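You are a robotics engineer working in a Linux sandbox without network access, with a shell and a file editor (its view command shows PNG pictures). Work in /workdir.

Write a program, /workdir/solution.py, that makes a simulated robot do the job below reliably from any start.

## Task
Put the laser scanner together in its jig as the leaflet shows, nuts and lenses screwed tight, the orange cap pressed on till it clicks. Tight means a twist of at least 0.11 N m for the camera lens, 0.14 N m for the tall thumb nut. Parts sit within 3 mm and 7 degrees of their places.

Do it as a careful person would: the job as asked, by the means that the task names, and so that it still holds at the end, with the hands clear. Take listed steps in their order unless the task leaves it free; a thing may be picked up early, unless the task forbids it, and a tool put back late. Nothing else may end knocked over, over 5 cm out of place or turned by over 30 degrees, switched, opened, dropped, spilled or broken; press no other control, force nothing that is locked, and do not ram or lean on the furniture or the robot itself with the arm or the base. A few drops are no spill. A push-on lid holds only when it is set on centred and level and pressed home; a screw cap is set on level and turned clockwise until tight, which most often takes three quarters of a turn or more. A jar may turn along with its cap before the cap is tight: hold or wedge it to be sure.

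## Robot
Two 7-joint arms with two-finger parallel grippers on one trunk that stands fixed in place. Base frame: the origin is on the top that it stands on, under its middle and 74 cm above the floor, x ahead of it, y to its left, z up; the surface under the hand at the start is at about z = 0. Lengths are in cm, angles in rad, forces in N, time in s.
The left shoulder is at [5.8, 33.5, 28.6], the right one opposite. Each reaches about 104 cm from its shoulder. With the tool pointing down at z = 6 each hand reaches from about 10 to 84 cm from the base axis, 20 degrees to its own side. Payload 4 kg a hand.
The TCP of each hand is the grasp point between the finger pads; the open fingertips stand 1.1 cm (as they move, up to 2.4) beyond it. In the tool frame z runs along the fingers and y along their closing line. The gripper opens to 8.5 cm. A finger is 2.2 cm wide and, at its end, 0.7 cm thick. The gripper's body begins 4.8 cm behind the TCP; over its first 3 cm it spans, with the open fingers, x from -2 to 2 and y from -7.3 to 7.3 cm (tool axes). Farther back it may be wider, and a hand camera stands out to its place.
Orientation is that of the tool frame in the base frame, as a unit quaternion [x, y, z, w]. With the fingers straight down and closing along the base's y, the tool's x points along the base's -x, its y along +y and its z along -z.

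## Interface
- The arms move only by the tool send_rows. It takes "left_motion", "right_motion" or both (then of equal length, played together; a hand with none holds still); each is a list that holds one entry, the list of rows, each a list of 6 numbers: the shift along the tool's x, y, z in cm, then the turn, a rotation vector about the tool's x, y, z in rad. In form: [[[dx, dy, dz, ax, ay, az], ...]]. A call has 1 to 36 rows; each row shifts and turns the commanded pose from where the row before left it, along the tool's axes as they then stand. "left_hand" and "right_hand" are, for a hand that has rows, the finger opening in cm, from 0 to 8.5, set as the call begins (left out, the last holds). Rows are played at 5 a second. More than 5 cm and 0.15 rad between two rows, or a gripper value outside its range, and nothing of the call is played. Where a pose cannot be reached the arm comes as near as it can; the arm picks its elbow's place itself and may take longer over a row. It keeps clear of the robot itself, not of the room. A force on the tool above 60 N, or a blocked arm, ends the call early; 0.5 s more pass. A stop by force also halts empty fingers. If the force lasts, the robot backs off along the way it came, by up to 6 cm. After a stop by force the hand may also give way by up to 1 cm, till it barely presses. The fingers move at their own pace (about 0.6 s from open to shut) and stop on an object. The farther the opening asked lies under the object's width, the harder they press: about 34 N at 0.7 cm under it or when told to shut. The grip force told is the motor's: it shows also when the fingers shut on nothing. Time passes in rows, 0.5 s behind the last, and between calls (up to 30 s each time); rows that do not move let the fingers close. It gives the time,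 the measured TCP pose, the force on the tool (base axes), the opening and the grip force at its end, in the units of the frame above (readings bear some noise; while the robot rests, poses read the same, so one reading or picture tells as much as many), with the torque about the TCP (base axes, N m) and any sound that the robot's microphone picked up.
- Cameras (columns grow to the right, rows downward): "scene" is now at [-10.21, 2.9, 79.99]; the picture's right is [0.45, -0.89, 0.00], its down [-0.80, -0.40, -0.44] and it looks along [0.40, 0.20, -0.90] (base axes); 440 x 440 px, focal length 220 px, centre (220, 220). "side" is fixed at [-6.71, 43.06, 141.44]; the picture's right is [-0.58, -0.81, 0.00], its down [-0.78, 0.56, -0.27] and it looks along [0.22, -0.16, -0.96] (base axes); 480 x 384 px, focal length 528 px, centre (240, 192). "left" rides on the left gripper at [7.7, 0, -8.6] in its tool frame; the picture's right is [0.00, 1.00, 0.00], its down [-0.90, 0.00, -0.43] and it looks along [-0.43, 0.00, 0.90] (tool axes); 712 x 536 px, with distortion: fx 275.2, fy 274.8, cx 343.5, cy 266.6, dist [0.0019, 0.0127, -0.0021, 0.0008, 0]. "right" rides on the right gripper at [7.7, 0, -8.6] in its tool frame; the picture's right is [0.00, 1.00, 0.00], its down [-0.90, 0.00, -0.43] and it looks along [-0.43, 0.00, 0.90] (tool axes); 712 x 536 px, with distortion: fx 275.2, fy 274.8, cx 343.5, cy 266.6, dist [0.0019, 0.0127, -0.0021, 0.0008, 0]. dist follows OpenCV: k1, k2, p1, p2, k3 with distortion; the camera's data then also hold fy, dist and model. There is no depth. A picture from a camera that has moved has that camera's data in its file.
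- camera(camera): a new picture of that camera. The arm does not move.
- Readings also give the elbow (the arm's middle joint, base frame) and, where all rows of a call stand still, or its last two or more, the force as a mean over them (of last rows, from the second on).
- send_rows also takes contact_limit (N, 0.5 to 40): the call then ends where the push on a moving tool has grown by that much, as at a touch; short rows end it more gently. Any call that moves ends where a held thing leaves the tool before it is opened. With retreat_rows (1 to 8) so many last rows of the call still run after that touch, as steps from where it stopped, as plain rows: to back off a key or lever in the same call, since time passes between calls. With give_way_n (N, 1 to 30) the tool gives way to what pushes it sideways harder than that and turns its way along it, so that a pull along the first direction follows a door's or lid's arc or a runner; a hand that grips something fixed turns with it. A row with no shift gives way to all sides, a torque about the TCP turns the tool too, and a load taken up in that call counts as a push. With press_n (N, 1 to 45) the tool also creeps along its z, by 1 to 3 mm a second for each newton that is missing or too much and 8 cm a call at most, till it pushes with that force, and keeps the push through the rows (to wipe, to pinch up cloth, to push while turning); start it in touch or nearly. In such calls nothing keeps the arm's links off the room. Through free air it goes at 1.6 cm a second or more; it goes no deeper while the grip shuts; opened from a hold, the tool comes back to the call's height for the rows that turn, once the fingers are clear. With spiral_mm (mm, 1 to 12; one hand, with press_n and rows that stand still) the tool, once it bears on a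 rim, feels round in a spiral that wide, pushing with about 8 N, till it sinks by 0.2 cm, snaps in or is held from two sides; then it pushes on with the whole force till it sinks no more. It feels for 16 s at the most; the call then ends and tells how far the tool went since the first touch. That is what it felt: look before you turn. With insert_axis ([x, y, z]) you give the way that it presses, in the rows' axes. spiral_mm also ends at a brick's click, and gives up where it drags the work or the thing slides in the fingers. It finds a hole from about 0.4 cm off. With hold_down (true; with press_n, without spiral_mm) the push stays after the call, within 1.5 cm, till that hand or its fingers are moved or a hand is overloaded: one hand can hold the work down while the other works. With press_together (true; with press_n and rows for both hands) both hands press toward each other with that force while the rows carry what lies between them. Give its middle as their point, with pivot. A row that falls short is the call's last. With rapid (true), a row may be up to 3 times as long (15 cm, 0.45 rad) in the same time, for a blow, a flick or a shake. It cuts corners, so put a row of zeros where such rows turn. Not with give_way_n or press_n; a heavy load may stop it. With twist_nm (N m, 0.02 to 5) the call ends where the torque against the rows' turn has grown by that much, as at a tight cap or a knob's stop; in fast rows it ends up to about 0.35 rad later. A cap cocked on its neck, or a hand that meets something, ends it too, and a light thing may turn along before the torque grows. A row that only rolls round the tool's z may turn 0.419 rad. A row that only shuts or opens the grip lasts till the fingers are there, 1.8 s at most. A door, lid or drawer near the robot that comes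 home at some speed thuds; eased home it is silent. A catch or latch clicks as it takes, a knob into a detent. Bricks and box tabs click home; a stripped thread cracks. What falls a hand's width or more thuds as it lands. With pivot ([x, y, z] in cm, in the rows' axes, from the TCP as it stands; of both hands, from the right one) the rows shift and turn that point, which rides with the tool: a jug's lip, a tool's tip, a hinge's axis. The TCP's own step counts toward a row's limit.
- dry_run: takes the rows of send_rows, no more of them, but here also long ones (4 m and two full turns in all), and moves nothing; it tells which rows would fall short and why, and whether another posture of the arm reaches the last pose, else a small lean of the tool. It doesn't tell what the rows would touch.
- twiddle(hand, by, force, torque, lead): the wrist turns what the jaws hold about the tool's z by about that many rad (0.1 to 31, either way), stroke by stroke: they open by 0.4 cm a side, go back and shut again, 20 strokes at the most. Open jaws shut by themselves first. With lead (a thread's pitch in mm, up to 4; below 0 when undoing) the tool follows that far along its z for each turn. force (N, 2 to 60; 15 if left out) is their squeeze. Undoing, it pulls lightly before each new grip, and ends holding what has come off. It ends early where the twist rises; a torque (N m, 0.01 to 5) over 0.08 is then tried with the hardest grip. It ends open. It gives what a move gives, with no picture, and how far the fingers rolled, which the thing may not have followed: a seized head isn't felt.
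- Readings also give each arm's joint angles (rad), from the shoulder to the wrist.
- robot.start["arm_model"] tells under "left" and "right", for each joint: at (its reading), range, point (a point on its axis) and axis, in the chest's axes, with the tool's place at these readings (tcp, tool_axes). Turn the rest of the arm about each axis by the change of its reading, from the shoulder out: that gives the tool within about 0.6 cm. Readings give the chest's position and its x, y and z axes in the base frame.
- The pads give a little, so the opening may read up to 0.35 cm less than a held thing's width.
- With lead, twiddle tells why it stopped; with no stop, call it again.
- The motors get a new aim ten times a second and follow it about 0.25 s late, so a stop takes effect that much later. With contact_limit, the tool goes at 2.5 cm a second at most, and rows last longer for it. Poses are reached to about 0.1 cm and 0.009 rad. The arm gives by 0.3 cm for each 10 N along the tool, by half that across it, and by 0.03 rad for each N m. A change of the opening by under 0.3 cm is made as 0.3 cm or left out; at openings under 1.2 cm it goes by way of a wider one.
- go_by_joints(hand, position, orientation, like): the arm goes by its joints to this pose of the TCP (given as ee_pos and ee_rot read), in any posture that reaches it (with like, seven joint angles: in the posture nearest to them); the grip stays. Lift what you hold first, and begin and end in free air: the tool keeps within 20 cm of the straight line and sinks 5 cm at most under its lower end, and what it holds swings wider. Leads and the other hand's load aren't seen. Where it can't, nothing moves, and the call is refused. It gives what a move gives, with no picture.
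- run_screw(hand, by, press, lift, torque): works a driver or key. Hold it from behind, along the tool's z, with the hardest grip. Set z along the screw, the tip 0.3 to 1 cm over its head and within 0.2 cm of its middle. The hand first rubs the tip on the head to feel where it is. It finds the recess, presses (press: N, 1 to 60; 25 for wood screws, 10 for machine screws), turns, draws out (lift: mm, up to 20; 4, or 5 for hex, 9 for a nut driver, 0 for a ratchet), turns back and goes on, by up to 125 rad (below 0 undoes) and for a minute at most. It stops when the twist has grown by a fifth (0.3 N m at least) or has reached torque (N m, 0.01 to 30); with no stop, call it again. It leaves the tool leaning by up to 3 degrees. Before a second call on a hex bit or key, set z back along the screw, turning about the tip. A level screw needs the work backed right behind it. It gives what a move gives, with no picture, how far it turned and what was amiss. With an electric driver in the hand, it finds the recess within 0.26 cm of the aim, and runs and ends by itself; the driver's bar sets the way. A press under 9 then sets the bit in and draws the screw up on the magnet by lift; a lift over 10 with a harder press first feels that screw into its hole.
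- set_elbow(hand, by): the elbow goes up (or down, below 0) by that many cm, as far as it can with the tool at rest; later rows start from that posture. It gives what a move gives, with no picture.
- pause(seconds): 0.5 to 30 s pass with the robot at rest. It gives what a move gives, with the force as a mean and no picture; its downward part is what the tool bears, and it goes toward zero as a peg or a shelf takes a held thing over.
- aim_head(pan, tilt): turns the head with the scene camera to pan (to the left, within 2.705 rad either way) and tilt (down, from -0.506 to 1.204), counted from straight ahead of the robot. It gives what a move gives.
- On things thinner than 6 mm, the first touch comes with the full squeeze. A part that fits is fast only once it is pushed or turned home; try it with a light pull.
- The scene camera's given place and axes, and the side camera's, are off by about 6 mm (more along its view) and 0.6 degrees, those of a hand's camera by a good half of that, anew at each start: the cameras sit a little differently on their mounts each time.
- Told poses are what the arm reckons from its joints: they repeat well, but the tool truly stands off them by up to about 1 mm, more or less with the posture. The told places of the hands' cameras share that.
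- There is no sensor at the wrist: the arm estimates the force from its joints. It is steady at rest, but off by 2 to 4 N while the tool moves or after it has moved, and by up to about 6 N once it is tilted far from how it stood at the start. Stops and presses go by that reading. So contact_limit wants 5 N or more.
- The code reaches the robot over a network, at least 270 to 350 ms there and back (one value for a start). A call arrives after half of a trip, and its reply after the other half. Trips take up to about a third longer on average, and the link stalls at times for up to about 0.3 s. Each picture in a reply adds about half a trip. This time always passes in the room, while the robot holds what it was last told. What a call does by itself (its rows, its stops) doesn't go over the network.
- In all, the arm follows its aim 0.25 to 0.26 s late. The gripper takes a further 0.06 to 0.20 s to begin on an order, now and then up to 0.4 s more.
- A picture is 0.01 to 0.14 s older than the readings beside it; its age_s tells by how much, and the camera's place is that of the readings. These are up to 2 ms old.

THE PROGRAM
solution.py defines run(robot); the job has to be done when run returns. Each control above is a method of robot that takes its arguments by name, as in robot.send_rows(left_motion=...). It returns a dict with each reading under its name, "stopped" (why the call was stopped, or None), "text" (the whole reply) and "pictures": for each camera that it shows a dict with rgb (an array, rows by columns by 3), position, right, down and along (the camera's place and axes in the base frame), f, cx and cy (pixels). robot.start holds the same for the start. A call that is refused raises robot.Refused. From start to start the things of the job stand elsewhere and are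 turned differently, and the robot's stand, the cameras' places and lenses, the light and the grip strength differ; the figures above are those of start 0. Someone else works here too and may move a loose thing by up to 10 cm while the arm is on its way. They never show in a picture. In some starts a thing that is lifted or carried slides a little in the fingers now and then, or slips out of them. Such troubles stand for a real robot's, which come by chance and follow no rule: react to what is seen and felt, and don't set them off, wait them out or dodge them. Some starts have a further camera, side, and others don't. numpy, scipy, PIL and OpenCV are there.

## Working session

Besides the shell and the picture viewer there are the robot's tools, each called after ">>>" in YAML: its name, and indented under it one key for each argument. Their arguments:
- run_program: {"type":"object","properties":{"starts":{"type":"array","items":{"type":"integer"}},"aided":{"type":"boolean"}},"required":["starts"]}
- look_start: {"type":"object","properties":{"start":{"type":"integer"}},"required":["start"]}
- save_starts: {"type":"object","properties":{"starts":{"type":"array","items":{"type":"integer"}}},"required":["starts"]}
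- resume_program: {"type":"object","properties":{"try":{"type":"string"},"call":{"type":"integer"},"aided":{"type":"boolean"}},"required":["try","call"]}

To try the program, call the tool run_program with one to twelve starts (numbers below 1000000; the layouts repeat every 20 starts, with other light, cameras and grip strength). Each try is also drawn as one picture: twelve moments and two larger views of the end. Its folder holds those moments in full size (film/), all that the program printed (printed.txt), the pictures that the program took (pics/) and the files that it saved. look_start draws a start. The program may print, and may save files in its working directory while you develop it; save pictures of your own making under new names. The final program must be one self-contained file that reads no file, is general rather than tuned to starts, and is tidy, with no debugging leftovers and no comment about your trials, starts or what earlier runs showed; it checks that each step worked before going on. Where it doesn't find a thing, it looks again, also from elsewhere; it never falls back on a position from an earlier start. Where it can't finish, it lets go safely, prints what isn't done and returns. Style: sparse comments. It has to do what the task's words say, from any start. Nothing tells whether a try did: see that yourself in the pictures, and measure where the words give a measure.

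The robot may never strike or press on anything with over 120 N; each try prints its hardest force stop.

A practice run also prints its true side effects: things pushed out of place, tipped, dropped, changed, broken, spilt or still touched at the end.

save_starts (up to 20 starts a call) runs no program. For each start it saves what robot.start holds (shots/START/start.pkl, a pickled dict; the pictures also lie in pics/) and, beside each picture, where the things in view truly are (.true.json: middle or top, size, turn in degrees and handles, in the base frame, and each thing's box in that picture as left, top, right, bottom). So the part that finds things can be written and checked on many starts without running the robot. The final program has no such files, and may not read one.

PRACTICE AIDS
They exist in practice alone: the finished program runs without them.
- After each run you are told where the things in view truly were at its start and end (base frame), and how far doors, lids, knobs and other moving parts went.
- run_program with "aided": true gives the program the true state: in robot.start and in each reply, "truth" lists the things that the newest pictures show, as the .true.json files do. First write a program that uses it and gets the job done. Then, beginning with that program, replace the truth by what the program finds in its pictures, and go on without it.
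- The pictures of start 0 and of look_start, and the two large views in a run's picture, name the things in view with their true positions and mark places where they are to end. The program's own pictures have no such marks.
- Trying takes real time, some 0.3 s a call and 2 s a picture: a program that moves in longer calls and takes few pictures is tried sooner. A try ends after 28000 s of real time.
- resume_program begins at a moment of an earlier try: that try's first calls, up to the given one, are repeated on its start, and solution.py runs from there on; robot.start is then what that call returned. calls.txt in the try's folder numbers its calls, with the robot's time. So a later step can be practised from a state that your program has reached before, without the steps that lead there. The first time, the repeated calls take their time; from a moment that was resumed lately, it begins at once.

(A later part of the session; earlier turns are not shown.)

```bash
cd /workdir && cat src/h_job.py
```

```text
# ---------------------------------------------------------------- the job

# In the leaflet's order. Places are in the shell's frame from its underside; entry is how far a part goes in.
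Step = namedtuple("Step", "name x y foot entry host")
STEPS = [
    Step("shell", 0, 0, 0, 0.9, "jig"), Step("card", 0, CARD_Y, 0.35, 0.9, "shell"), Step("battery", 0, BATTERY_Y, 0.35, 0.9, "shell"),
    Step("laser", 0, 0, 0.4, 1.0, "shell"), *[Step("camera", CAMERA_X * a, 0, 0.4, 0.95, "shell") for a in BOTH],
    Step("cover", 0, 0, 1.4, 2.0, "shell"), *[Step("nut", STUD_X * a, 0, 3.6, 1.4, "shell") for a in BOTH],
    *[Step("ring", CAMERA_X * a, 0, 3.6, 1.0, "camera") for a in BOTH], Step("cap", 0, 0, 3.7, 0.9, "laser"),
    *[Step("lens", CAMERA_X * a, 0, 3.9, 0.7, "camera") for a in BOTH]]
UNDERSIDE = 1.5
SEARCH_ORDER = [("shell", "cover"), ("card", "battery"), ("laser", "ring", "cap"), ("lens", "camera", "nut")]
CLOSE_EYES = [(2, -9, 18), (2, 9, 18), (12, 0, 17)]
SNUG = np.array([0.12, 0.12, 0.04, 0.015, 0.015, 0.02])


def within(place, radius):
    return lambda places: norm((places - place)[:, :2]) < radius


class Job(Planner):
    def __init__(self, robot):
        super().__init__([Arm(robot, side) for side in SIDES])
        self.robot, self.duds = robot, []

    # ---- getting about

    def travel(self, arm, stance, opening=None):
        if not self.other(arm).is_parked:
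            self.park(self.other(arm))
        arm.is_parked = False
        self.fly(arm, stance, opening)

    def fly(self, arm, stance, opening=None):
        if opening is not None and abs(arm.width - opening) > 0.25:
            arm.set_jaws(opening)
        above, *swings = self.route(arm, stance)
        if gap(above.tool, arm.aim)[0] > 0.1:
            arm.move(nudge(above.tool, arm.error))
        for tool, q in swings:
            arm.swing(q, tool)
        if gap(arm.aim, stance.tool)[0] > 0.1:
            arm.move(stance.tool)

    def park(self, arm):
        self.fly(arm, arm.parking)
        arm.is_parked = True

    def backed(self, arm, stance, motion):
        """The stance after a straight move from it."""
        tool = shift(*motion) @ stance.tool
        return Stance(tool, follow(arm.side, stance.q, line(stance.tool, tool))[-1])

    # ---- looking

    def view(self, picture, arm=None):
        view = View(picture) if arm is None else View(picture, arm.mount, arm.width)
        hide_rod(view, MAST * [[1], [0.8]], 6)
        for each in self.arms:
            each.hide(view, each is arm)
        return view

    def picture(self, arm, masked=True):
        view = self.view(self.robot.camera(camera=arm.side)["pictures"][arm.side], arm)
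        arm.error = np.r_[(view.carrier - arm.aim)[:3, 3], rotvec(view.carrier @ inv(arm.aim))]
        return self.room.mask(view) if masked else view

    def look(self, aim, eyes, arm=None, yaw=None, masked=True):
        """Pictures of the aim from these places around it, by this arm if it can."""
        options = []
        for each in sorted(self.arms, key=lambda each: (each is not arm, each.is_parked)):
            cost, stances = self.vantage(each, aim, eyes, yaw)
            options.append((cost + 1.5 * len(options), len(options), each, stances))
            if cost < 2.5:
                break
        cost, _, arm, stances = min(options)
        views = []
        for stance in stances if np.isfinite(cost) else ():
            self.travel(arm, stance, 8.5)
            views.append(self.picture(arm, masked))
        return views

    def sweep(self, masked=True, again=False):
        """Pictures from along the table, each half by its own arm."""
        room, views = self.room, []
        ys = np.linspace(room.right + 18, room.left - 16, 9) + again * RNG.uniform(-4, 4)
        for arm in sorted(self.arms, key=lambda arm: arm.is_parked):
            sign = SIDES[arm.side]
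            for i, y in enumerate(sorted((y for y in ys if (y - 12) * sign > 0), key=lambda y: -y * sign)):
                x = (room.far - 8) / 2 + (RNG.uniform(-12, 12) if again else 7 * (-1) ** i)
                yaw = RNG.uniform(PI / 2, 3 * PI / 2) if again else PI + sign * PI / 2
                try:
                    views += self.look(np.array([x, y, 0]), [(6, 0, 30)], arm, yaw, masked)
                except Setback:
                    continue
        return views

    def on_table(self, places):
        x, y, _ = places.T
        return (x > 0) & (x < self.room.far - 1) & (y > self.room.right) & (y < self.room.left)

    def missing(self):
        return [step.name for step in STEPS[len(self.placed):]]

    def recognise(self, views, groups, names, hints=()):
        for group in groups:
            wanted = [name for name in names if name in group]
            for _ in range(2):
                found = find(wanted, views, self.things() + self.duds, self.on_table, hints) if wanted else []
                for thing in found:
                    (self.loose if thing.kind.leans else self.fixed).append(thing)
                    wanted.remove(thing.kind.name)
                if not found:
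                    break

    def survey(self):
        hints, views = self.loose, self.sweep(again=True)
        self.loose = []
        self.recognise(views, SEARCH_ORDER, self.missing(), hints)

    def prepare(self):
        """Learn the room, calibrate the hand cameras on the jig, and find all things."""
        views = [self.view(self.robot.start["pictures"]["scene"])]
        for pan in (-0.35, 0.55):
            self.robot.aim_head(pan=pan, tilt=1.0)
            views.append(self.view(self.robot.camera(camera="scene")["pictures"]["scene"]))
        self.room = Room(views)
        self.settle()
        for arm in sorted(self.arms, key=lambda arm: norm(arm.parking.q - arm.q)):
            self.park(arm)
        survey = self.sweep(masked=False)
        self.room = Room(views + survey)
        self.settle()
        survey = list(map(self.room.mask, survey))
        for _ in range(3):
            self.recognise(survey, [("jig",)], ["jig"])
            if self.fixed:
                break
            survey = self.sweep(again=True)
        else:
            raise Setback("the jig is nowhere to be seen")
        jig = self.fixed[0]
        for arm in sorted(self.arms, key=lambda arm: arm.is_parked):
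            x, y, _ = shoulder(arm.side) - jig.place
            for turned in (-1.6, 0, 1.6):
                survey += self.look(jig.place, [(7, 0, 24)], arm, np.arctan2(y, x) + turned * SIDES[arm.side])
        calibrate(jig, [view for view in survey if norm(view.camera[:3, 3] - jig.place) < 42], [arm.mount for arm in self.arms])
        boards = ("optics board", "casing board")
        self.recognise(survey, [SEARCH_ORDER[0], boards, *SEARCH_ORDER[1:]], [*boards, *self.missing()])

    def settle(self):
        for arm in self.arms:
            arm.parking = self.parking(arm)
            hand = hand_balls(8.5)
            arm.parked = np.r_[column(limbs(arm.side, arm.parking.q), 5.0), column(apply(arm.parking.tool, hand[:, :3]), hand[:, 3])]

    def inspect(self, views, place, radius, names):
        """Find anew the loose things around a place, and those named."""
        near = [thing for thing in self.loose if within(place, radius)(thing.place[None])[0]]
        self.loose = [thing for thing in self.loose if thing not in near]
        names = [thing.kind.name for thing in near] + [name for name in names if all(thing.kind.name != name for thing in near)]
        found = find(names, views, self.things() + self.duds, within(place, radius + 1), near, 0.25) if views else []
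        self.loose += found
        return found

    def locate(self, name, seat):
        """A loose thing of this name, seen from close by."""
        for _ in range(5):
            guess = max((thing for thing in self.loose if thing.kind.name == name), key=lambda thing: thing.merit, default=None)
            if guess is None:
                self.survey()
                continue
            move = self.plan(guess, seat) if guess.merit else None
            views = self.look(guess.place, CLOSE_EYES, move and move.arm)
            rivals = [rival for rival in SEARCH_ORDER[-1] if name in SEARCH_ORDER[-1] and rival in self.missing()]
            found = [thing for thing in self.inspect(views, guess.place, 4.0, rivals) if thing.kind.name == name]
            if found:
                return min(found, key=lambda thing: norm(thing.place - guess.place))
            if views:
                self.loose += find([name], views, self.things() + self.duds, within(guess.place, 18))
        raise Setback(f"no {name} is to be found")

    def align(self, views, others=()):
        """Fit the jig and what is in it to the views. Returns by how much it seems too high."""
        body = [self.fixed[0], *self.placed]
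        motion, (borne, length) = refine(body, views, others, np.array([0.2, 0.2, 0.1, 1e-4, 1e-4, 0.01]), (0.3, 0.12, 0.07))
        if borne < 0.2 * length:
            raise Setback("the jig is not where it was")
        for thing in body:
            thing.T = raised(motion, -motion[2, 3]) @ thing.T
        return motion[2, 3]

    def seat(self, step):
        """Where a part belongs, going by what it goes on or in."""
        frame = (self.placed or self.fixed)[0].T
        seat = flat(*frame[:2, 3], UNDERSIDE, yaw_of(frame)) @ shift(step.x, step.y, step.foot + SHAPES[step.name].height / 2)
        for host in self.placed[1:]:
            if host.kind.name == step.host and norm((host.T - seat)[:2, 3]) < 1:
                seat[:2, 3] = (seat + host.T)[:2, 3] / 2
        return seat

    # ---- handling

    def pick(self, thing, move):
        arm, grip, kind = move.arm, move.grip, thing.kind
        self.travel(arm, self.backed(arm, move.pick, -STANDOFF * move.pick.tool[:3, 2]), min(grip.width + move.play, 8.5))
        seen = Judge(kind, [self.picture(arm)], self.things(thing)).fit(thing.T, SNUG, (0.2, 0.08))
        if seen.merit < 0.12:
            raise Setback(f"the {kind.name} is no longer there")
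        tool = seen.T @ inv(thing.T) @ move.pick.tool
        arm.move(tool @ shift(z=-4))
        if not arm.move(tool, 0.5, touch=8) and gap(arm.pose, tool)[0] > 0.3:
            arm.move(tool @ shift(z=-STANDOFF))
            raise Setback(f"something is in the way of the {kind.name}")
        hold = inv(arm.pose) @ tool @ inv(move.hold)
        arm.set_jaws(0)
        if not -0.45 < arm.width - grip.width < 0.3:
            self.let_go(arm, grip.width + move.play)
            raise Setback(f"the fingers missed the {kind.name}")
        self.loose.remove(thing)
        arm.held, arm.grip = Thing(kind, hold), grip
        arm.move(raised(arm.pose, 1.8), 0.6)

    def let_go(self, arm, opening):
        arm.held = None
        arm.set_jaws(opening)
        arm.move(arm.pose @ shift(z=-STANDOFF), 1.5)

    def lower(self, arm, target, entry):
        """Come down on the target till it is felt. Returns how far above it the tool stopped."""
        arm.move(raised(target, entry + 0.3), 1.0)
        for _ in range(2):
            if arm.move(raised(target, -0.5), 0.16, touch=5) or (arm.pose - target)[2, 3] < 0.25:
                break
        return (arm.pose - target)[2, 3]

    def set_down(self, arm, stance):
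        self.travel(arm, self.backed(arm, stance, [0, 0, 4]))
        self.lower(arm, stance.tool, 1.2)
        self.loose.append(Thing(arm.held.kind, FLAT.rested(arm.held.kind, (stance.tool @ arm.held.T)[None])[0]))
        self.let_go(arm, arm.grip.width + 1.4)

    def put_aside(self, arm):
        """Set what is held down in the open, as near upright as it goes."""
        relief = Relief(self.things())
        for face in sorted((face for face, _, _ in arm.grip.rests), key=tilt_of):
            _, stance = self.spot(arm, arm.grip, inv(arm.held.T), face, arm.pose[:3, 3], relief, [arm])
            if stance:
                return self.set_down(arm, stance)
        raise Setback(f"there is no place for the {arm.held.kind.name}")

    def sight_held(self, arm, view):
        """Find how the part sits between the pads."""
        kind, tool = arm.held.kind, arm.pose
        judge = Judge(kind, [view], [], resting=False)
        firm = judge.fit(tool @ arm.held.T, np.array([0.08, 0.04, 0.06, 0.005, 0.025, 0.005]), (0.2, 0.08), tool[:3, :3])
        arm.held.T = inv(tool) @ firm.T
        return firm

    def insert(self, arm, step):
        """Put the held part in its seat, or on the start of its thread."""
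        grip, stop = arm.grip, THREADS[step.name].length if step.name in THREADS else 0
        turns = grip.turns[grip.turns[:, 2, 2] > 0]
        (cost, stances), = self.reaches([arm], grip, inv(arm.held.T)[None], self.seat(step) @ turns, grip.width + RELEASE,
                                        Relief(self.things()))
        if not np.isfinite(cost).any():
            raise Setback(f"the {step.name} can't be put in as it is held")
        number = cost.argmin()
        target = stances.tool[0, number]
        self.travel(arm, self.backed(arm, Stance(target, stances.q[0, number]), [0, 0, step.entry + 3]))
        for _ in range(3):
            arm.move(raised(target, step.entry + 1.3), 1.0)
            view = self.picture(arm)
            held = self.sight_held(arm, view)
            arm.error[2] -= self.align([view], [held])
            target = self.seat(step) @ turns[number] @ inv(arm.held.T)
            start, arm.heard = raised(target, stop), ""
            self.lower(arm, start, step.entry - stop)
            for options in {}, {"spiral_mm": 4}:
                arm.press(13 if step.name == "cap" else 8, **options)
                if (arm.pose - start)[2, 3] < min(0.35, (step.entry - stop) / 2 + 0.03):
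                    return target
            arm.move(raised(arm.pose, 1.0), 0.5)
        raise Setback(f"the {step.name} won't go in")

    def screw(self, arm, step):
        """Turn the part down its thread till it stops twice running at the torque."""
        thread, axis, turned, stops = THREADS[step.name], arm.pose @ arm.held.T, 0.0, 0
        tips = self.seat(step)[2, 3] - SHAPES[step.name].height / 2 + thread.tips + 0.1
        arm.held, whole = None, 2 * PI * thread.length / thread.pitch
        while stops < 2:
            if turned > 1.5 * whole + 8:
                raise Setback(f"the {step.name} doesn't draw tight")
            reply = arm.call("twiddle", hand=arm.side, by=13 if turned else 3, force=15, torque=thread.torque, lead=10 * thread.pitch)
            turned += max(reply["fingers rolled"], 0.5)
            if "hold nothing" in arm.stopped:
                raise Setback(f"the {step.name} has come off")
            stops = (stops if reply["fingers rolled"] < 0.8 else 0) + 1 if "torque asked" in arm.stopped else 0
            height = tips + thread.length * max(1 - turned / whole, 0) + fingertip(arm.grip.width)
            arm.move(flat(*axis[:2, 3], height, yaw_of(arm.pose) + PI) @ DOWN, 0.5, touch=10)

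    def click(self, arm, step):
        """Push on the cap's top with shut fingers, unless it has clicked already."""
        for force in (18, 28):
            if not arm.heard:
                top = self.seat(step)[:3, 3] + [0, 0, SHAPES[step.name].height / 2 + fingertip(0)]
                arm.set_jaws(0)
                self.lower(arm, pose(arm.pose[:3, :3], top), 1.0)
                arm.press(force)
                arm.move(raised(arm.pose, 5))

    def review(self, arm, step):
        """Look whether the part is in its place, and note where everything in the jig has settled."""
        seat, kind = self.seat(step), KINDS[step.name]
        views = self.look(seat[:3, 3], CLOSE_EYES, arm)
        self.align(views, [Thing(kind, seat)])
        judge = Judge(kind, views, self.things())
        thing = judge.fit(self.seat(step))
        distance, angle = kind.gap(thing.T, self.seat(step))
        if thing.merit < 0.15 or distance > 0.3 or angle > 0.12:
            self.loose.append(Thing(kind, thing.T, 0))
            raise Setback(f"the {step.name} is not in its place")
        self.placed.append(Thing(kind, self.seat(step)))
        for thing in self.placed:
            if thing is self.placed[-1] or thing.kind.name in ("shell", "camera", "laser"):
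                thing.T = refine([thing], views, self.things(thing), SNUG * [1, 1, 0.1, 0.01, 0.01, 0.5], (0.2, 0.08))[0] @ thing.T

    def attempt(self, step):
        """One move with the step's part. Tells whether that was the last."""
        thing = self.locate(step.name, self.seat(step))
        move = self.plan(thing, self.seat(step))
        if move is None:
            raise Setback(f"the {step.name} can't be got at")
        arm = move.arm
        self.pick(thing, move)
        if move.outcome:
            self.set_down(arm, move.outcome)
            return False
        self.insert(arm, step)
        try:
            if step.name in THREADS:
                self.screw(arm, step)
        finally:
            self.let_go(arm, arm.grip.width + RELEASE)
        if step.name == "cap":
            self.click(arm, step)
        self.review(arm, step)
        return True

    def recover(self, setback):
        for arm in self.arms:
            if arm.held and isinstance(setback, Slip):
                self.loose.append(Thing(arm.held.kind, pose(p=arm.pose[:3, 3] * [1, 1, 0] + UP), 0))
                arm.held = None
            if arm.held:
                self.put_aside(arm)

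    def assemble(self):
        for step in STEPS[len(self.placed):]:
            for tries in range(10, -1, -1):
                try:
                    if self.attempt(step):
                        break
                except Setback as setback:
                    if not tries:
                        raise
                    self.recover(setback)
            else:
                raise Setback(f"the {step.name} won't stand upright")


def run(robot):
    job = Job(robot)
    try:
        job.prepare()
        job.assemble()
    except Setback as setback:
        print(f"Not done: {', '.join(job.missing())}; {setback}.")
    for arm in job.arms:
        if not arm.is_parked:
            job.park(arm)
```

```bash
cd /workdir && cat src/f_room.py
```

```text
# ---------------------------------------------------------------- the room

BALL = sphere(30)
MAST = np.array([[-1.0, 0, 0], [-10, 0, 80]])
PILLARS = {side: shoulder(side) * np.array([[1, 1, 0], [1, 1, 1]]) for side in SIDES}
LEAFLET_WIDTH, LEAFLET_DEPTH, LEAFLET_HEIGHT, LEAFLET_LEAN = 42, 19.3, 26.5, 13.5


def to_segment(points, ends):
    way = ends[1] - ends[0]
    return norm(points - ends[0] - np.clip((points - ends[0]) @ way / (way @ way), 0, 1)[..., None] * way)


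def hide_rod(view, ends, radius):
    view.hide(np.concatenate([end + radius * BALL for end in ends]))


class Room:
    """The table and the leaflet, from where the green mat shows. Walls stand at the far and the left edge."""
    XS, YS = np.arange(-15, 95), np.arange(-85, 115)

    def __init__(self, views):
        ground = column(np.transpose(grid(self.XS, self.YS)), 0).reshape(len(self.XS), -1, 3)
        seen = green = 0
        for view in views:
            index = view.index(view.project(ground))
            shown = view.clear[index] > 0
            seen, green = seen + shown, green + (shown & (ODDS[:2, view.codes[index]].max(0) > 0.4))
        self.bare = green > 0.6 * seen
        mat = cv2.morphologyEx(np.uint8(green > 0.15 * seen), cv2.MORPH_OPEN, np.ones((3, 3)))
        rows, columns = self.XS[mat.sum(1) > 20], self.YS[mat.sum(0) > 12]
        if len(rows) < 30 or len(columns) < 30:
            raise Setback("the table is not to be seen")
        self.far, self.right, self.left = rows.max(), columns.min(), columns.max()

        covered = np.float32(np.where(mat, -1, seen > 0) * (self.YS >= self.right) * (self.YS <= self.left))
        pattern = np.pad(np.ones((7, LEAFLET_WIDTH + 1), np.float32), ((3, 0), (5, 5)), constant_values=-1)
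        fit = cv2.filter2D(covered, -1, pattern, anchor=(pattern.shape[1] // 2, 3))
        fit[np.abs(self.XS - (self.far - LEAFLET_DEPTH - 1)) > 4] = -np.inf
        i, j = np.unravel_index(fit.argmax(), fit.shape)
        self.leaflet = np.array([self.XS[i] - 0.5, self.YS[j], 0])

    def mask(self, view):
        """Leave only the table in a view."""
        view.clear &= view.silhouette(np.transpose(grid([-2.0, self.far], [self.right - 1, self.left], [0, 9.0])))
        side = [(-0.5, 0), (LEAFLET_DEPTH + 1, 0), (LEAFLET_LEAN, LEAFLET_HEIGHT + 1)]
        view.hide(self.leaflet + [(x, b * (LEAFLET_WIDTH / 2 + 1), z) for x, z in side for b in BOTH])
        return view

    def is_bare(self, points):
        i, j = (np.clip(np.round(points[..., k] - axis[0]), 0, len(axis) - 1).astype(int) for k, axis in enumerate((self.XS, self.YS)))
        return self.bare[i, j]

    def distance(self, points):
        """How far points are from the walls, the shelf over the table, the leaflet and the camera's mast."""
        x, y, z = np.moveaxis(points, -1, 0)
        ahead, aside = self.leaflet[0] - x, np.abs(y - self.leaflet[1])
        face = (ahead * LEAFLET_HEIGHT + z * LEAFLET_LEAN) / np.hypot(LEAFLET_HEIGHT, LEAFLET_LEAN)
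        leaflet = np.maximum(np.maximum(face, z - LEAFLET_HEIGHT), aside - LEAFLET_WIDTH / 2)
        shelf = np.maximum(self.far - 33 - x, 0.9 * (60 - z + 0.45 * (self.far - x)))
        return np.min([self.far - 1.5 - x, self.left - 1.5 - y, leaflet, shelf, to_segment(points, MAST) - 5], 0)


# ---------------------------------------------------------------- moving the arms

def hand_balls(width):
    """Balls in the tool frame that cover the gripper: x, y, z and radius."""
    fingers = [(0, b * (width / 2 + 0.5), fingertip(width) - z, r) for b in BOTH for z, r in ((0.7, 1.3), (3.0, 1.8))]
    wide = [(x, b * y, z, r) for b in BOTH for x, y, z, r in ((0, 4.8, -5.5, 2.6), (5.8, 2.7, -14.8, 2.8))]
    return np.array(fingers + wide + [(0, 0, -10, 4.3), (8.1, 0, -9.9, 2.8), (-4.4, 0, -9.8, 2.6)])


@functools.lru_cache(None)
def hand_points(width):
    """Points on the fingers' ends, and coarser ones on the rest of the gripper."""
    fine, coarse = [], []
    for number, (x0, x1, corners) in enumerate(gripper_pieces(width)):
        points, spacing = (fine, 0.45) if number in (0, 1, 4, 5) else (coarse, 1.1)
        for a, b in zip(corners, np.roll(corners, 1, 0)):
            for y, z in np.linspace(a, b, int(norm(b - a) / spacing) + 1, endpoint=False):
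                points += [(x, y, z) for x in np.linspace(x0, x1, int((x1 - x0) / spacing) + 2)]
    fine = np.array(fine)
    return fine[fine[:, 2] > fingertip(width) - 3], np.array(coarse)


class Arm:
    """One arm. Its tool is truly at aim, the commanded pose, nudged by error, which pictures tell."""

    def __init__(self, robot, side):
        self.robot, self.side, self.mount = robot, side, MOUNT.copy()
        self.held, self.grip, self.heard, self.is_parked = None, None, "", False
        self.read(robot.start)
        self.aim, self.error, self.lag = self.measured, np.zeros(6), np.zeros(3)

    def read(self, reply):
        self.measured = pose(Rotation.from_quat(reply[self.side + "_ee_rot"]).as_matrix(), reply[self.side + "_ee_pos"])
        self.q, self.width = np.array(reply[self.side + "_joint angles"]), reply[self.side + "_width"]

    @property
    def pose(self):
        return nudge(self.aim, self.error)

    def call(self, control, aim=None, **arguments):
        """Run a control that should end at aim, or anywhere if that is None."""
        try:
            reply = getattr(self.robot, control)(**arguments)
        except self.robot.Refused as refusal:
            raise Setback(f"the {self.side} arm refused: {refusal}") from None
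        self.read(reply)
        self.heard += "".join(text for text in reply["text"].splitlines() if text.startswith("heard"))
        self.stopped = reply["stopped"] or ""
        distance, angle = gap(self.measured, self.aim if aim is None else aim)
        self.arrived = aim is not None and not self.stopped and distance < 0.45 and angle < 0.035
        if self.arrived:
            self.aim, self.lag = aim, (self.measured - aim)[:3, 3]
        else:
            self.aim = pose((self.measured if angle > 0.02 else self.aim if aim is None else aim)[:3, :3], self.measured[:3, 3] - self.lag)
        if self.held and ("left the" in self.stopped or self.width < self.grip.width / 2 - 0.3):
            raise Slip(f"the {self.held.kind.name} slipped out")
        return reply

    def rows(self, rows, aim=None, **options):
        return self.call("send_rows", aim, **{self.side + "_motion": [np.asarray(rows).tolist()]}, **options)

    def move(self, target, step=3.0, touch=None, opening=None):
        """Go straight to the target. With touch, stop at that force and tell whether it got there."""
        path = np.r_[[self.aim], line(self.aim, nudge(target, -self.error), step)]
        steps = inv(path[:-1]) @ path[1:]
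        rows = np.c_[steps[:, :3, 3], rotvec(steps)]
        options = {"contact_limit": touch} if touch else {}
        if opening is not None:
            options[self.side + "_hand"] = opening
        for start in range(0, len(rows), 36):
            self.rows(rows[start:start + 36], path[min(start + 36, len(rows))], **options)
            if not self.arrived and not touch:
                raise Setback(f"the {self.side} arm fell short: {self.stopped}")
            if not self.arrived:
                break
        return self.arrived

    def swing(self, posture, target):
        """Go by the joints."""
        quaternion = Rotation.from_matrix(target[:3, :3]).as_quat()
        self.error = np.zeros(6)
        self.call("go_by_joints", target, hand=self.side, position=target[:3, 3].tolist(), orientation=quaternion.tolist(),
                  like=posture.tolist())
        if not self.arrived:
            raise Setback(f"the {self.side} arm fell short: {self.stopped}")

    def set_jaws(self, opening):
        self.rows(np.zeros((2, 6)), self.aim, **{self.side + "_hand": float(min(opening, 8.5))})

    def press(self, force, **options):
        """Push straight down."""
        down = (-self.aim[2, :3]).tolist()
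        self.rows(np.zeros((7, 6)), press_n=force, **({"insert_axis": down} if down[2] < 0.995 else {}), **options)

    def balls(self):
        hand = hand_balls(self.width)
        return np.r_[column(limbs(self.side, self.q), 5.0), column(apply(self.aim, hand[:, :3]), hand[:, 3])]

    def hide(self, view, own):
        joints = forward(self.side, self.q)[[1, 3, 5, 7], :3, 3]
        for ends, radius in zip([PILLARS[self.side], *zip(joints, joints[1:])], (6, 6.5) if own else (6, 6.5, 6.5, 10)):
            hide_rod(view, ends, radius)
```

```bash
cd /workdir && cat dev_hook.py && cat ev.py
```

```text
# ================= dev hook =================
import os, pickle, time, traceback
np.set_printoptions(precision=2, suppress=True, linewidth=200)
_NAMES={'assembly jig':'jig','back shell':'shell','flat battery':'battery','circuit card':'card','front cover':'cover','laser module':'laser','camera module':'camera','lamp ring':'ring','camera lens':'lens','tall thumb nut':'nut','laser window cap':'cap','optics parts board':'optics board','casing parts board':'casing board','laser scanner leaflet':'leaflet'}
class _D: f=None; t=0; n=0; pic=-1; truth={}; ev=None; job=None; depth=0; tstamp={}
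def _log(*a): print(f'[{_D.n} t{_D.t:.0f} c{time.process_time():.0f}]'+'  '*_D.depth,*a,file=_D.f,flush=True)
def _tp(name,t): return flat(*t['centre'],np.radians(t['yaw']))@(shift(0.7) if name=='shell' else np.eye(4))
def _vs(name,T):
    ts=_D.truth.get(name)
    s=f'{name} {T[:3,3]} tilt {np.degrees(tilt_of(T)):.0f}'
    if not ts: return s
    t=min(ts,key=lambda t:norm(_tp(name,t)[:3,3]-T[:3,3])); P=_tp(name,t); k=KINDS[name]
    y='' if not k.spin else f' dyaw {np.degrees(wrap((yaw_of(T)-yaw_of(P))*k.spin)/k.spin):.1f}'
    return s+f' | true tilt {t["tilt"]} err {(T-P)[:3,3]}{y}'
class _Proxy:
    def __init__(s,r): s.r=r; s.start=r.start; s.Refused=r.Refused
    def __getattr__(s,name):
        def f(**k):
            _D.n+=1
            try: r=getattr(s.r,name)(**k)
            except s.r.Refused as e: _log('REFUSED',name,e); raise
            _D.t=r.get('time_s',_D.t)
            if r.get('truth') is not None and name=='camera':
                new={}
                for t in r['truth']: new.setdefault(_NAMES.get(t['name'],t['name']),[]).append(t)
                _D.now=new
                for n,ts in new.items():
                    old=[o for o in _D.truth.get(n,[]) if all(norm(np.array(o['centre'])-t['centre'])>1 for t in ts)]
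                    _D.truth[n]=(ts+old)[:2 if n in('camera','nut','ring','lens') else 1]
            if name=='camera':
                _D.pic+=1
                for p in r['pictures'].values(): p['no']=_D.pic
            else:
                h=k.get('hand') or ('left' if 'left_motion' in k else 'right')
                extra=[l for l in r['text'].split('\n') if not l.startswith(('left_','right_','time_s','chest','head','joints allow','truth')) and 'joints allow' not in l]
                F=np.array(r[h+'_contact_force'])
                opts={a:b for a,b in k.items() if a not in('hand','position','orientation','like','left_motion','right_motion')}
                if r['stopped'] or opts or norm(F)>7 or any('heard' in l or 'reach' in l for l in extra):
                    _log('.',name,h,opts,'p',np.array(r[h+'_ee_pos']),'F',F.round(1),'w',r[h+'_width'],'g',r[h+'_gripper_force'],'STOP '+str(r['stopped']) if r['stopped'] else '',' | '.join(extra)[:330])
            return r
        return f
def _light(v): return dict(no=v.no,carrier=v.carrier,mount=v.mount.copy(),clear=np.packbits(v.clear>0),shape=v.clear.shape)
def _things(L): return [(t.kind.name,t.T.copy(),t.merit) for t in L]
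def _event(what,views,**k):
    j=_D.job
    pickle.dump(dict(what=what,n=_D.n,views=[_light(v) for v in views],fixed=_things(j.fixed),placed=_things(j.placed),loose=_things(j.loose),truth=dict(_D.truth),now=getattr(_D,'now',{}),**k),_D.ev); _D.ev.flush()
_vi=View.__init__
def _view_init(s,picture,*a,**k): _vi(s,picture,*a,**k); s.no=picture.get('no',-1)
View.__init__=_view_init
_find=find
def find(names,views,known,allowed,hints=(),least=0.2):
    r=_find(names,views,known,allowed,hints,least)
    _event('find',views,names=list(names),known=_things(known),hints=_things(hints),result=_things(r))
    _log('find',names,'pics',[v.no for v in views] if len(views)<5 else len(views))
    for t in r: _log(f'   {t.merit:.2f}',_vs(t.kind.name,t.T))
    return r
def _wrap(cls,name,before=None,after=None):
    f=getattr(cls,name)
    def g(s,*a,**k):
        if before: before(s,*a,**k)
        _D.depth+=1
        try: r=f(s,*a,**k)
        finally: _D.depth-=1
        if after: after(s,r,*a,**k)
        return r
    setattr(cls,name,g)
def _snap(j,step):
    _log('=== attempt',step)
    st=dict(fixed=_things(j.fixed),placed=_things(j.placed),loose=_things(j.loose),room=j.room.__dict__,pic=_D.pic,
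            arms=[dict(mount=a.mount,aim=a.aim,error=a.error,lag=a.lag,is_parked=a.is_parked,q=a.q) for a in j.arms])
    pickle.dump(st,open(f'state{_D.n}.pkl','wb'))
def _mv(m):
    if m is None: return None
    return f'{m.arm.side} w{m.grip.width} play {m.play} cost {m.cost:.1f} lean {np.degrees(PI-tilt_of(m.pick.tool)):.0f} hold {inv(m.hold)[:3,3]} '+('seat' if m.outcome is None else f'table {m.outcome.tool[:3,3]} lean {np.degrees(PI-tilt_of(m.outcome.tool)):.0f}')
_wrap(Job,'attempt',_snap)
_wrap(Job,'plan',after=lambda j,r,t,s:_log('plan',_mv(r)))
_wrap(Job,'settle',after=lambda j,r:_log('room',j.room.far,j.room.right,j.room.left,j.room.leaflet,_D.truth.get('leaflet',[{}])[0].get('centre')))
_wrap(Job,'prepare',after=lambda j,r:[_log('jig',_vs('jig',j.fixed[0].T))]+[_log('mount',(a.mount-MOUNT)[:3,3],np.degrees(rotvec(a.mount@inv(MOUNT)))) for a in j.arms])
_wrap(Job,'recover',lambda j,e:_log('!!! SETBACK',type(e).__name__,e,'@',traceback.extract_tb(e.__traceback__)[1:][-3:] and [f.name for f in traceback.extract_tb(e.__traceback__) if f.name!='g']))
_wrap(Job,'align',lambda j,v,*a:(_event('align',v),setattr(_D,'old',j.fixed[0].T.copy())),lambda j,r,*a:_log(f'align dz {r:.2f} moved',(j.fixed[0].T-_D.old)[:2,3],_vs('jig',j.fixed[0].T)))
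_wrap(Job,'sight_held',lambda j,a,v,*x:(_event('held',[v],tool=a.pose,held=_things([a.held]),width=a.grip.width),setattr(_D,'oldh',a.held.T.copy())),
      lambda j,r,a,*x:_log(f'held merit {r.merit:.2f} moved',(a.held.T-_D.oldh)[:3,3],np.degrees(rotvec(a.held.T@inv(_D.oldh))),_vs(r.kind.name,r.T),'err',a.error[:3]))
_wrap(Job,'lower',after=lambda j,r,a,*x,**k:_log(f'lower stopped {r:.2f} above'))
for _n in ('pick','insert','set_down','screw','click','review','survey','put_aside'): _wrap(Job,_n,lambda j,*a,_n=_n,**k:_log(_n))
_fit=Judge.fit
def _jfit(s,T,*a,**k):
    r=_fit(s,T,*a,**k)
    caller=traceback.extract_stack(limit=2)[0].name
    if caller in('pick','review'):
        _event('fit '+caller,s.views,T=T,name=s.kind.name,known=_things(s.known)); _log(f'fit {caller} {r.merit:.2f} pics',[v.no for v in s.views],'moved',(r.T-T)[:3,3],f'{np.degrees(s.kind.gap(r.T,T)[1]):.1f}deg',_vs(s.kind.name,r.T))
    return r
Judge.fit=_jfit
_ji=Job.__init__
def _jinit(s,*a): _ji(s,*a); _D.job=s
Job.__init__=_jinit
CAP=3
_rec=Job.recover
def _recover(j,e):
    k=len(j.placed); _D.tstamp[k]=_D.tstamp.get(k,0)+1
    _rec(j,e)
    if _D.tstamp[k]>=CAP or 'to be found' in str(e): raise Setback('DEV CAP '+str(e))
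Job.recover=_recover
_sv=Job.survey
def _survey(j):
    _D.tstamp['s']=_D.tstamp.get('s',0)+1
    if _D.tstamp['s']>3: raise Setback('DEV none to be found')
    _sv(j)
Job.survey=_survey
_rv=Job.review
def _review(j,arm,step):
    try: _rv(j,arm,step)
    except Setback as e:
        seat=j.seat(step)
        if 'its place' in str(e) and any(norm((_tp(step.name,t)-seat)[:3,3])<0.45 for t in _D.now.get(step.name,[])):
            _log('!!! REVIEW WRONG',step.name); j.loose.pop(); j.placed.append(Thing(KINDS[step.name],seat))
        else: raise
Job.review=_review
RESUME=None
_run=run
def run(robot):
    _D.f=open('log.txt','w'); _D.ev=open('events.pkl','wb')
    if 'left_ee_pos' not in robot.start: robot.start=robot.pause(seconds=0.5)
    if RESUME:
        st=pickle.load(open(RESUME,'rb'))
        def prep(j):
            for k in('fixed','placed','loose'): setattr(j,k,[Thing(KINDS[n],T,m) for n,T,m in st[k]])
            j.room=Room.__new__(Room); j.room.__dict__.update(st['room']); j.settle()
            for a,d in zip(j.arms,st['arms']): a.mount[:]=d['mount']; a.is_parked=d['is_parked']
        Job.prepare=prep
    try: _run(_Proxy(robot))
    except BaseException: _log(traceback.format_exc()); raise
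    finally:
        import resource
        _log('END placed',len(_D.job.placed),'rss',resource.getrusage(resource.RUSAGE_SELF).ru_maxrss//1024)
from data import *
def events(d):
    f=open(f'/workdir/runs/{d}/events.pkl','rb')
    while True:
        try: yield pickle.load(f)
        except (EOFError,pickle.UnpicklingError): return
_files={}
def picfile(d,no):
    if d not in _files: _files[d]=[f for f in sorted(glob.glob(f'/workdir/runs/{d}/pics/*.png'),key=lambda f:int(os.path.basename(f).split('_')[0])) if '/000_' not in f]
    return _files[d][no]
def views(d,e):
    out=[]
    for l in e['views']:
        v=View(vis.load(picfile(d,l['no'])),l['mount']); v.carrier=l['carrier']; v.no=l['no']
        v.clear=np.unpackbits(l['clear'])[:v.clear.size].reshape(l['shape']); out.append(v)
    return out
def things(L): return [Thing(KINDS[n],T,m) for n,T,m in L]
def tpose(name,t): return flat(*t['centre'],np.radians(t['yaw']))@(shift(0.7) if name=='shell' else np.eye(4))
def shade(v,im_only=False):
    w=View.__new__(View); w.__dict__.update(v.__dict__); w.rgb=np.where(v.clear[...,None]>0,v.rgb,(v.rgb*0.5+np.array([90,0,0])).astype(np.uint8)); return w
```

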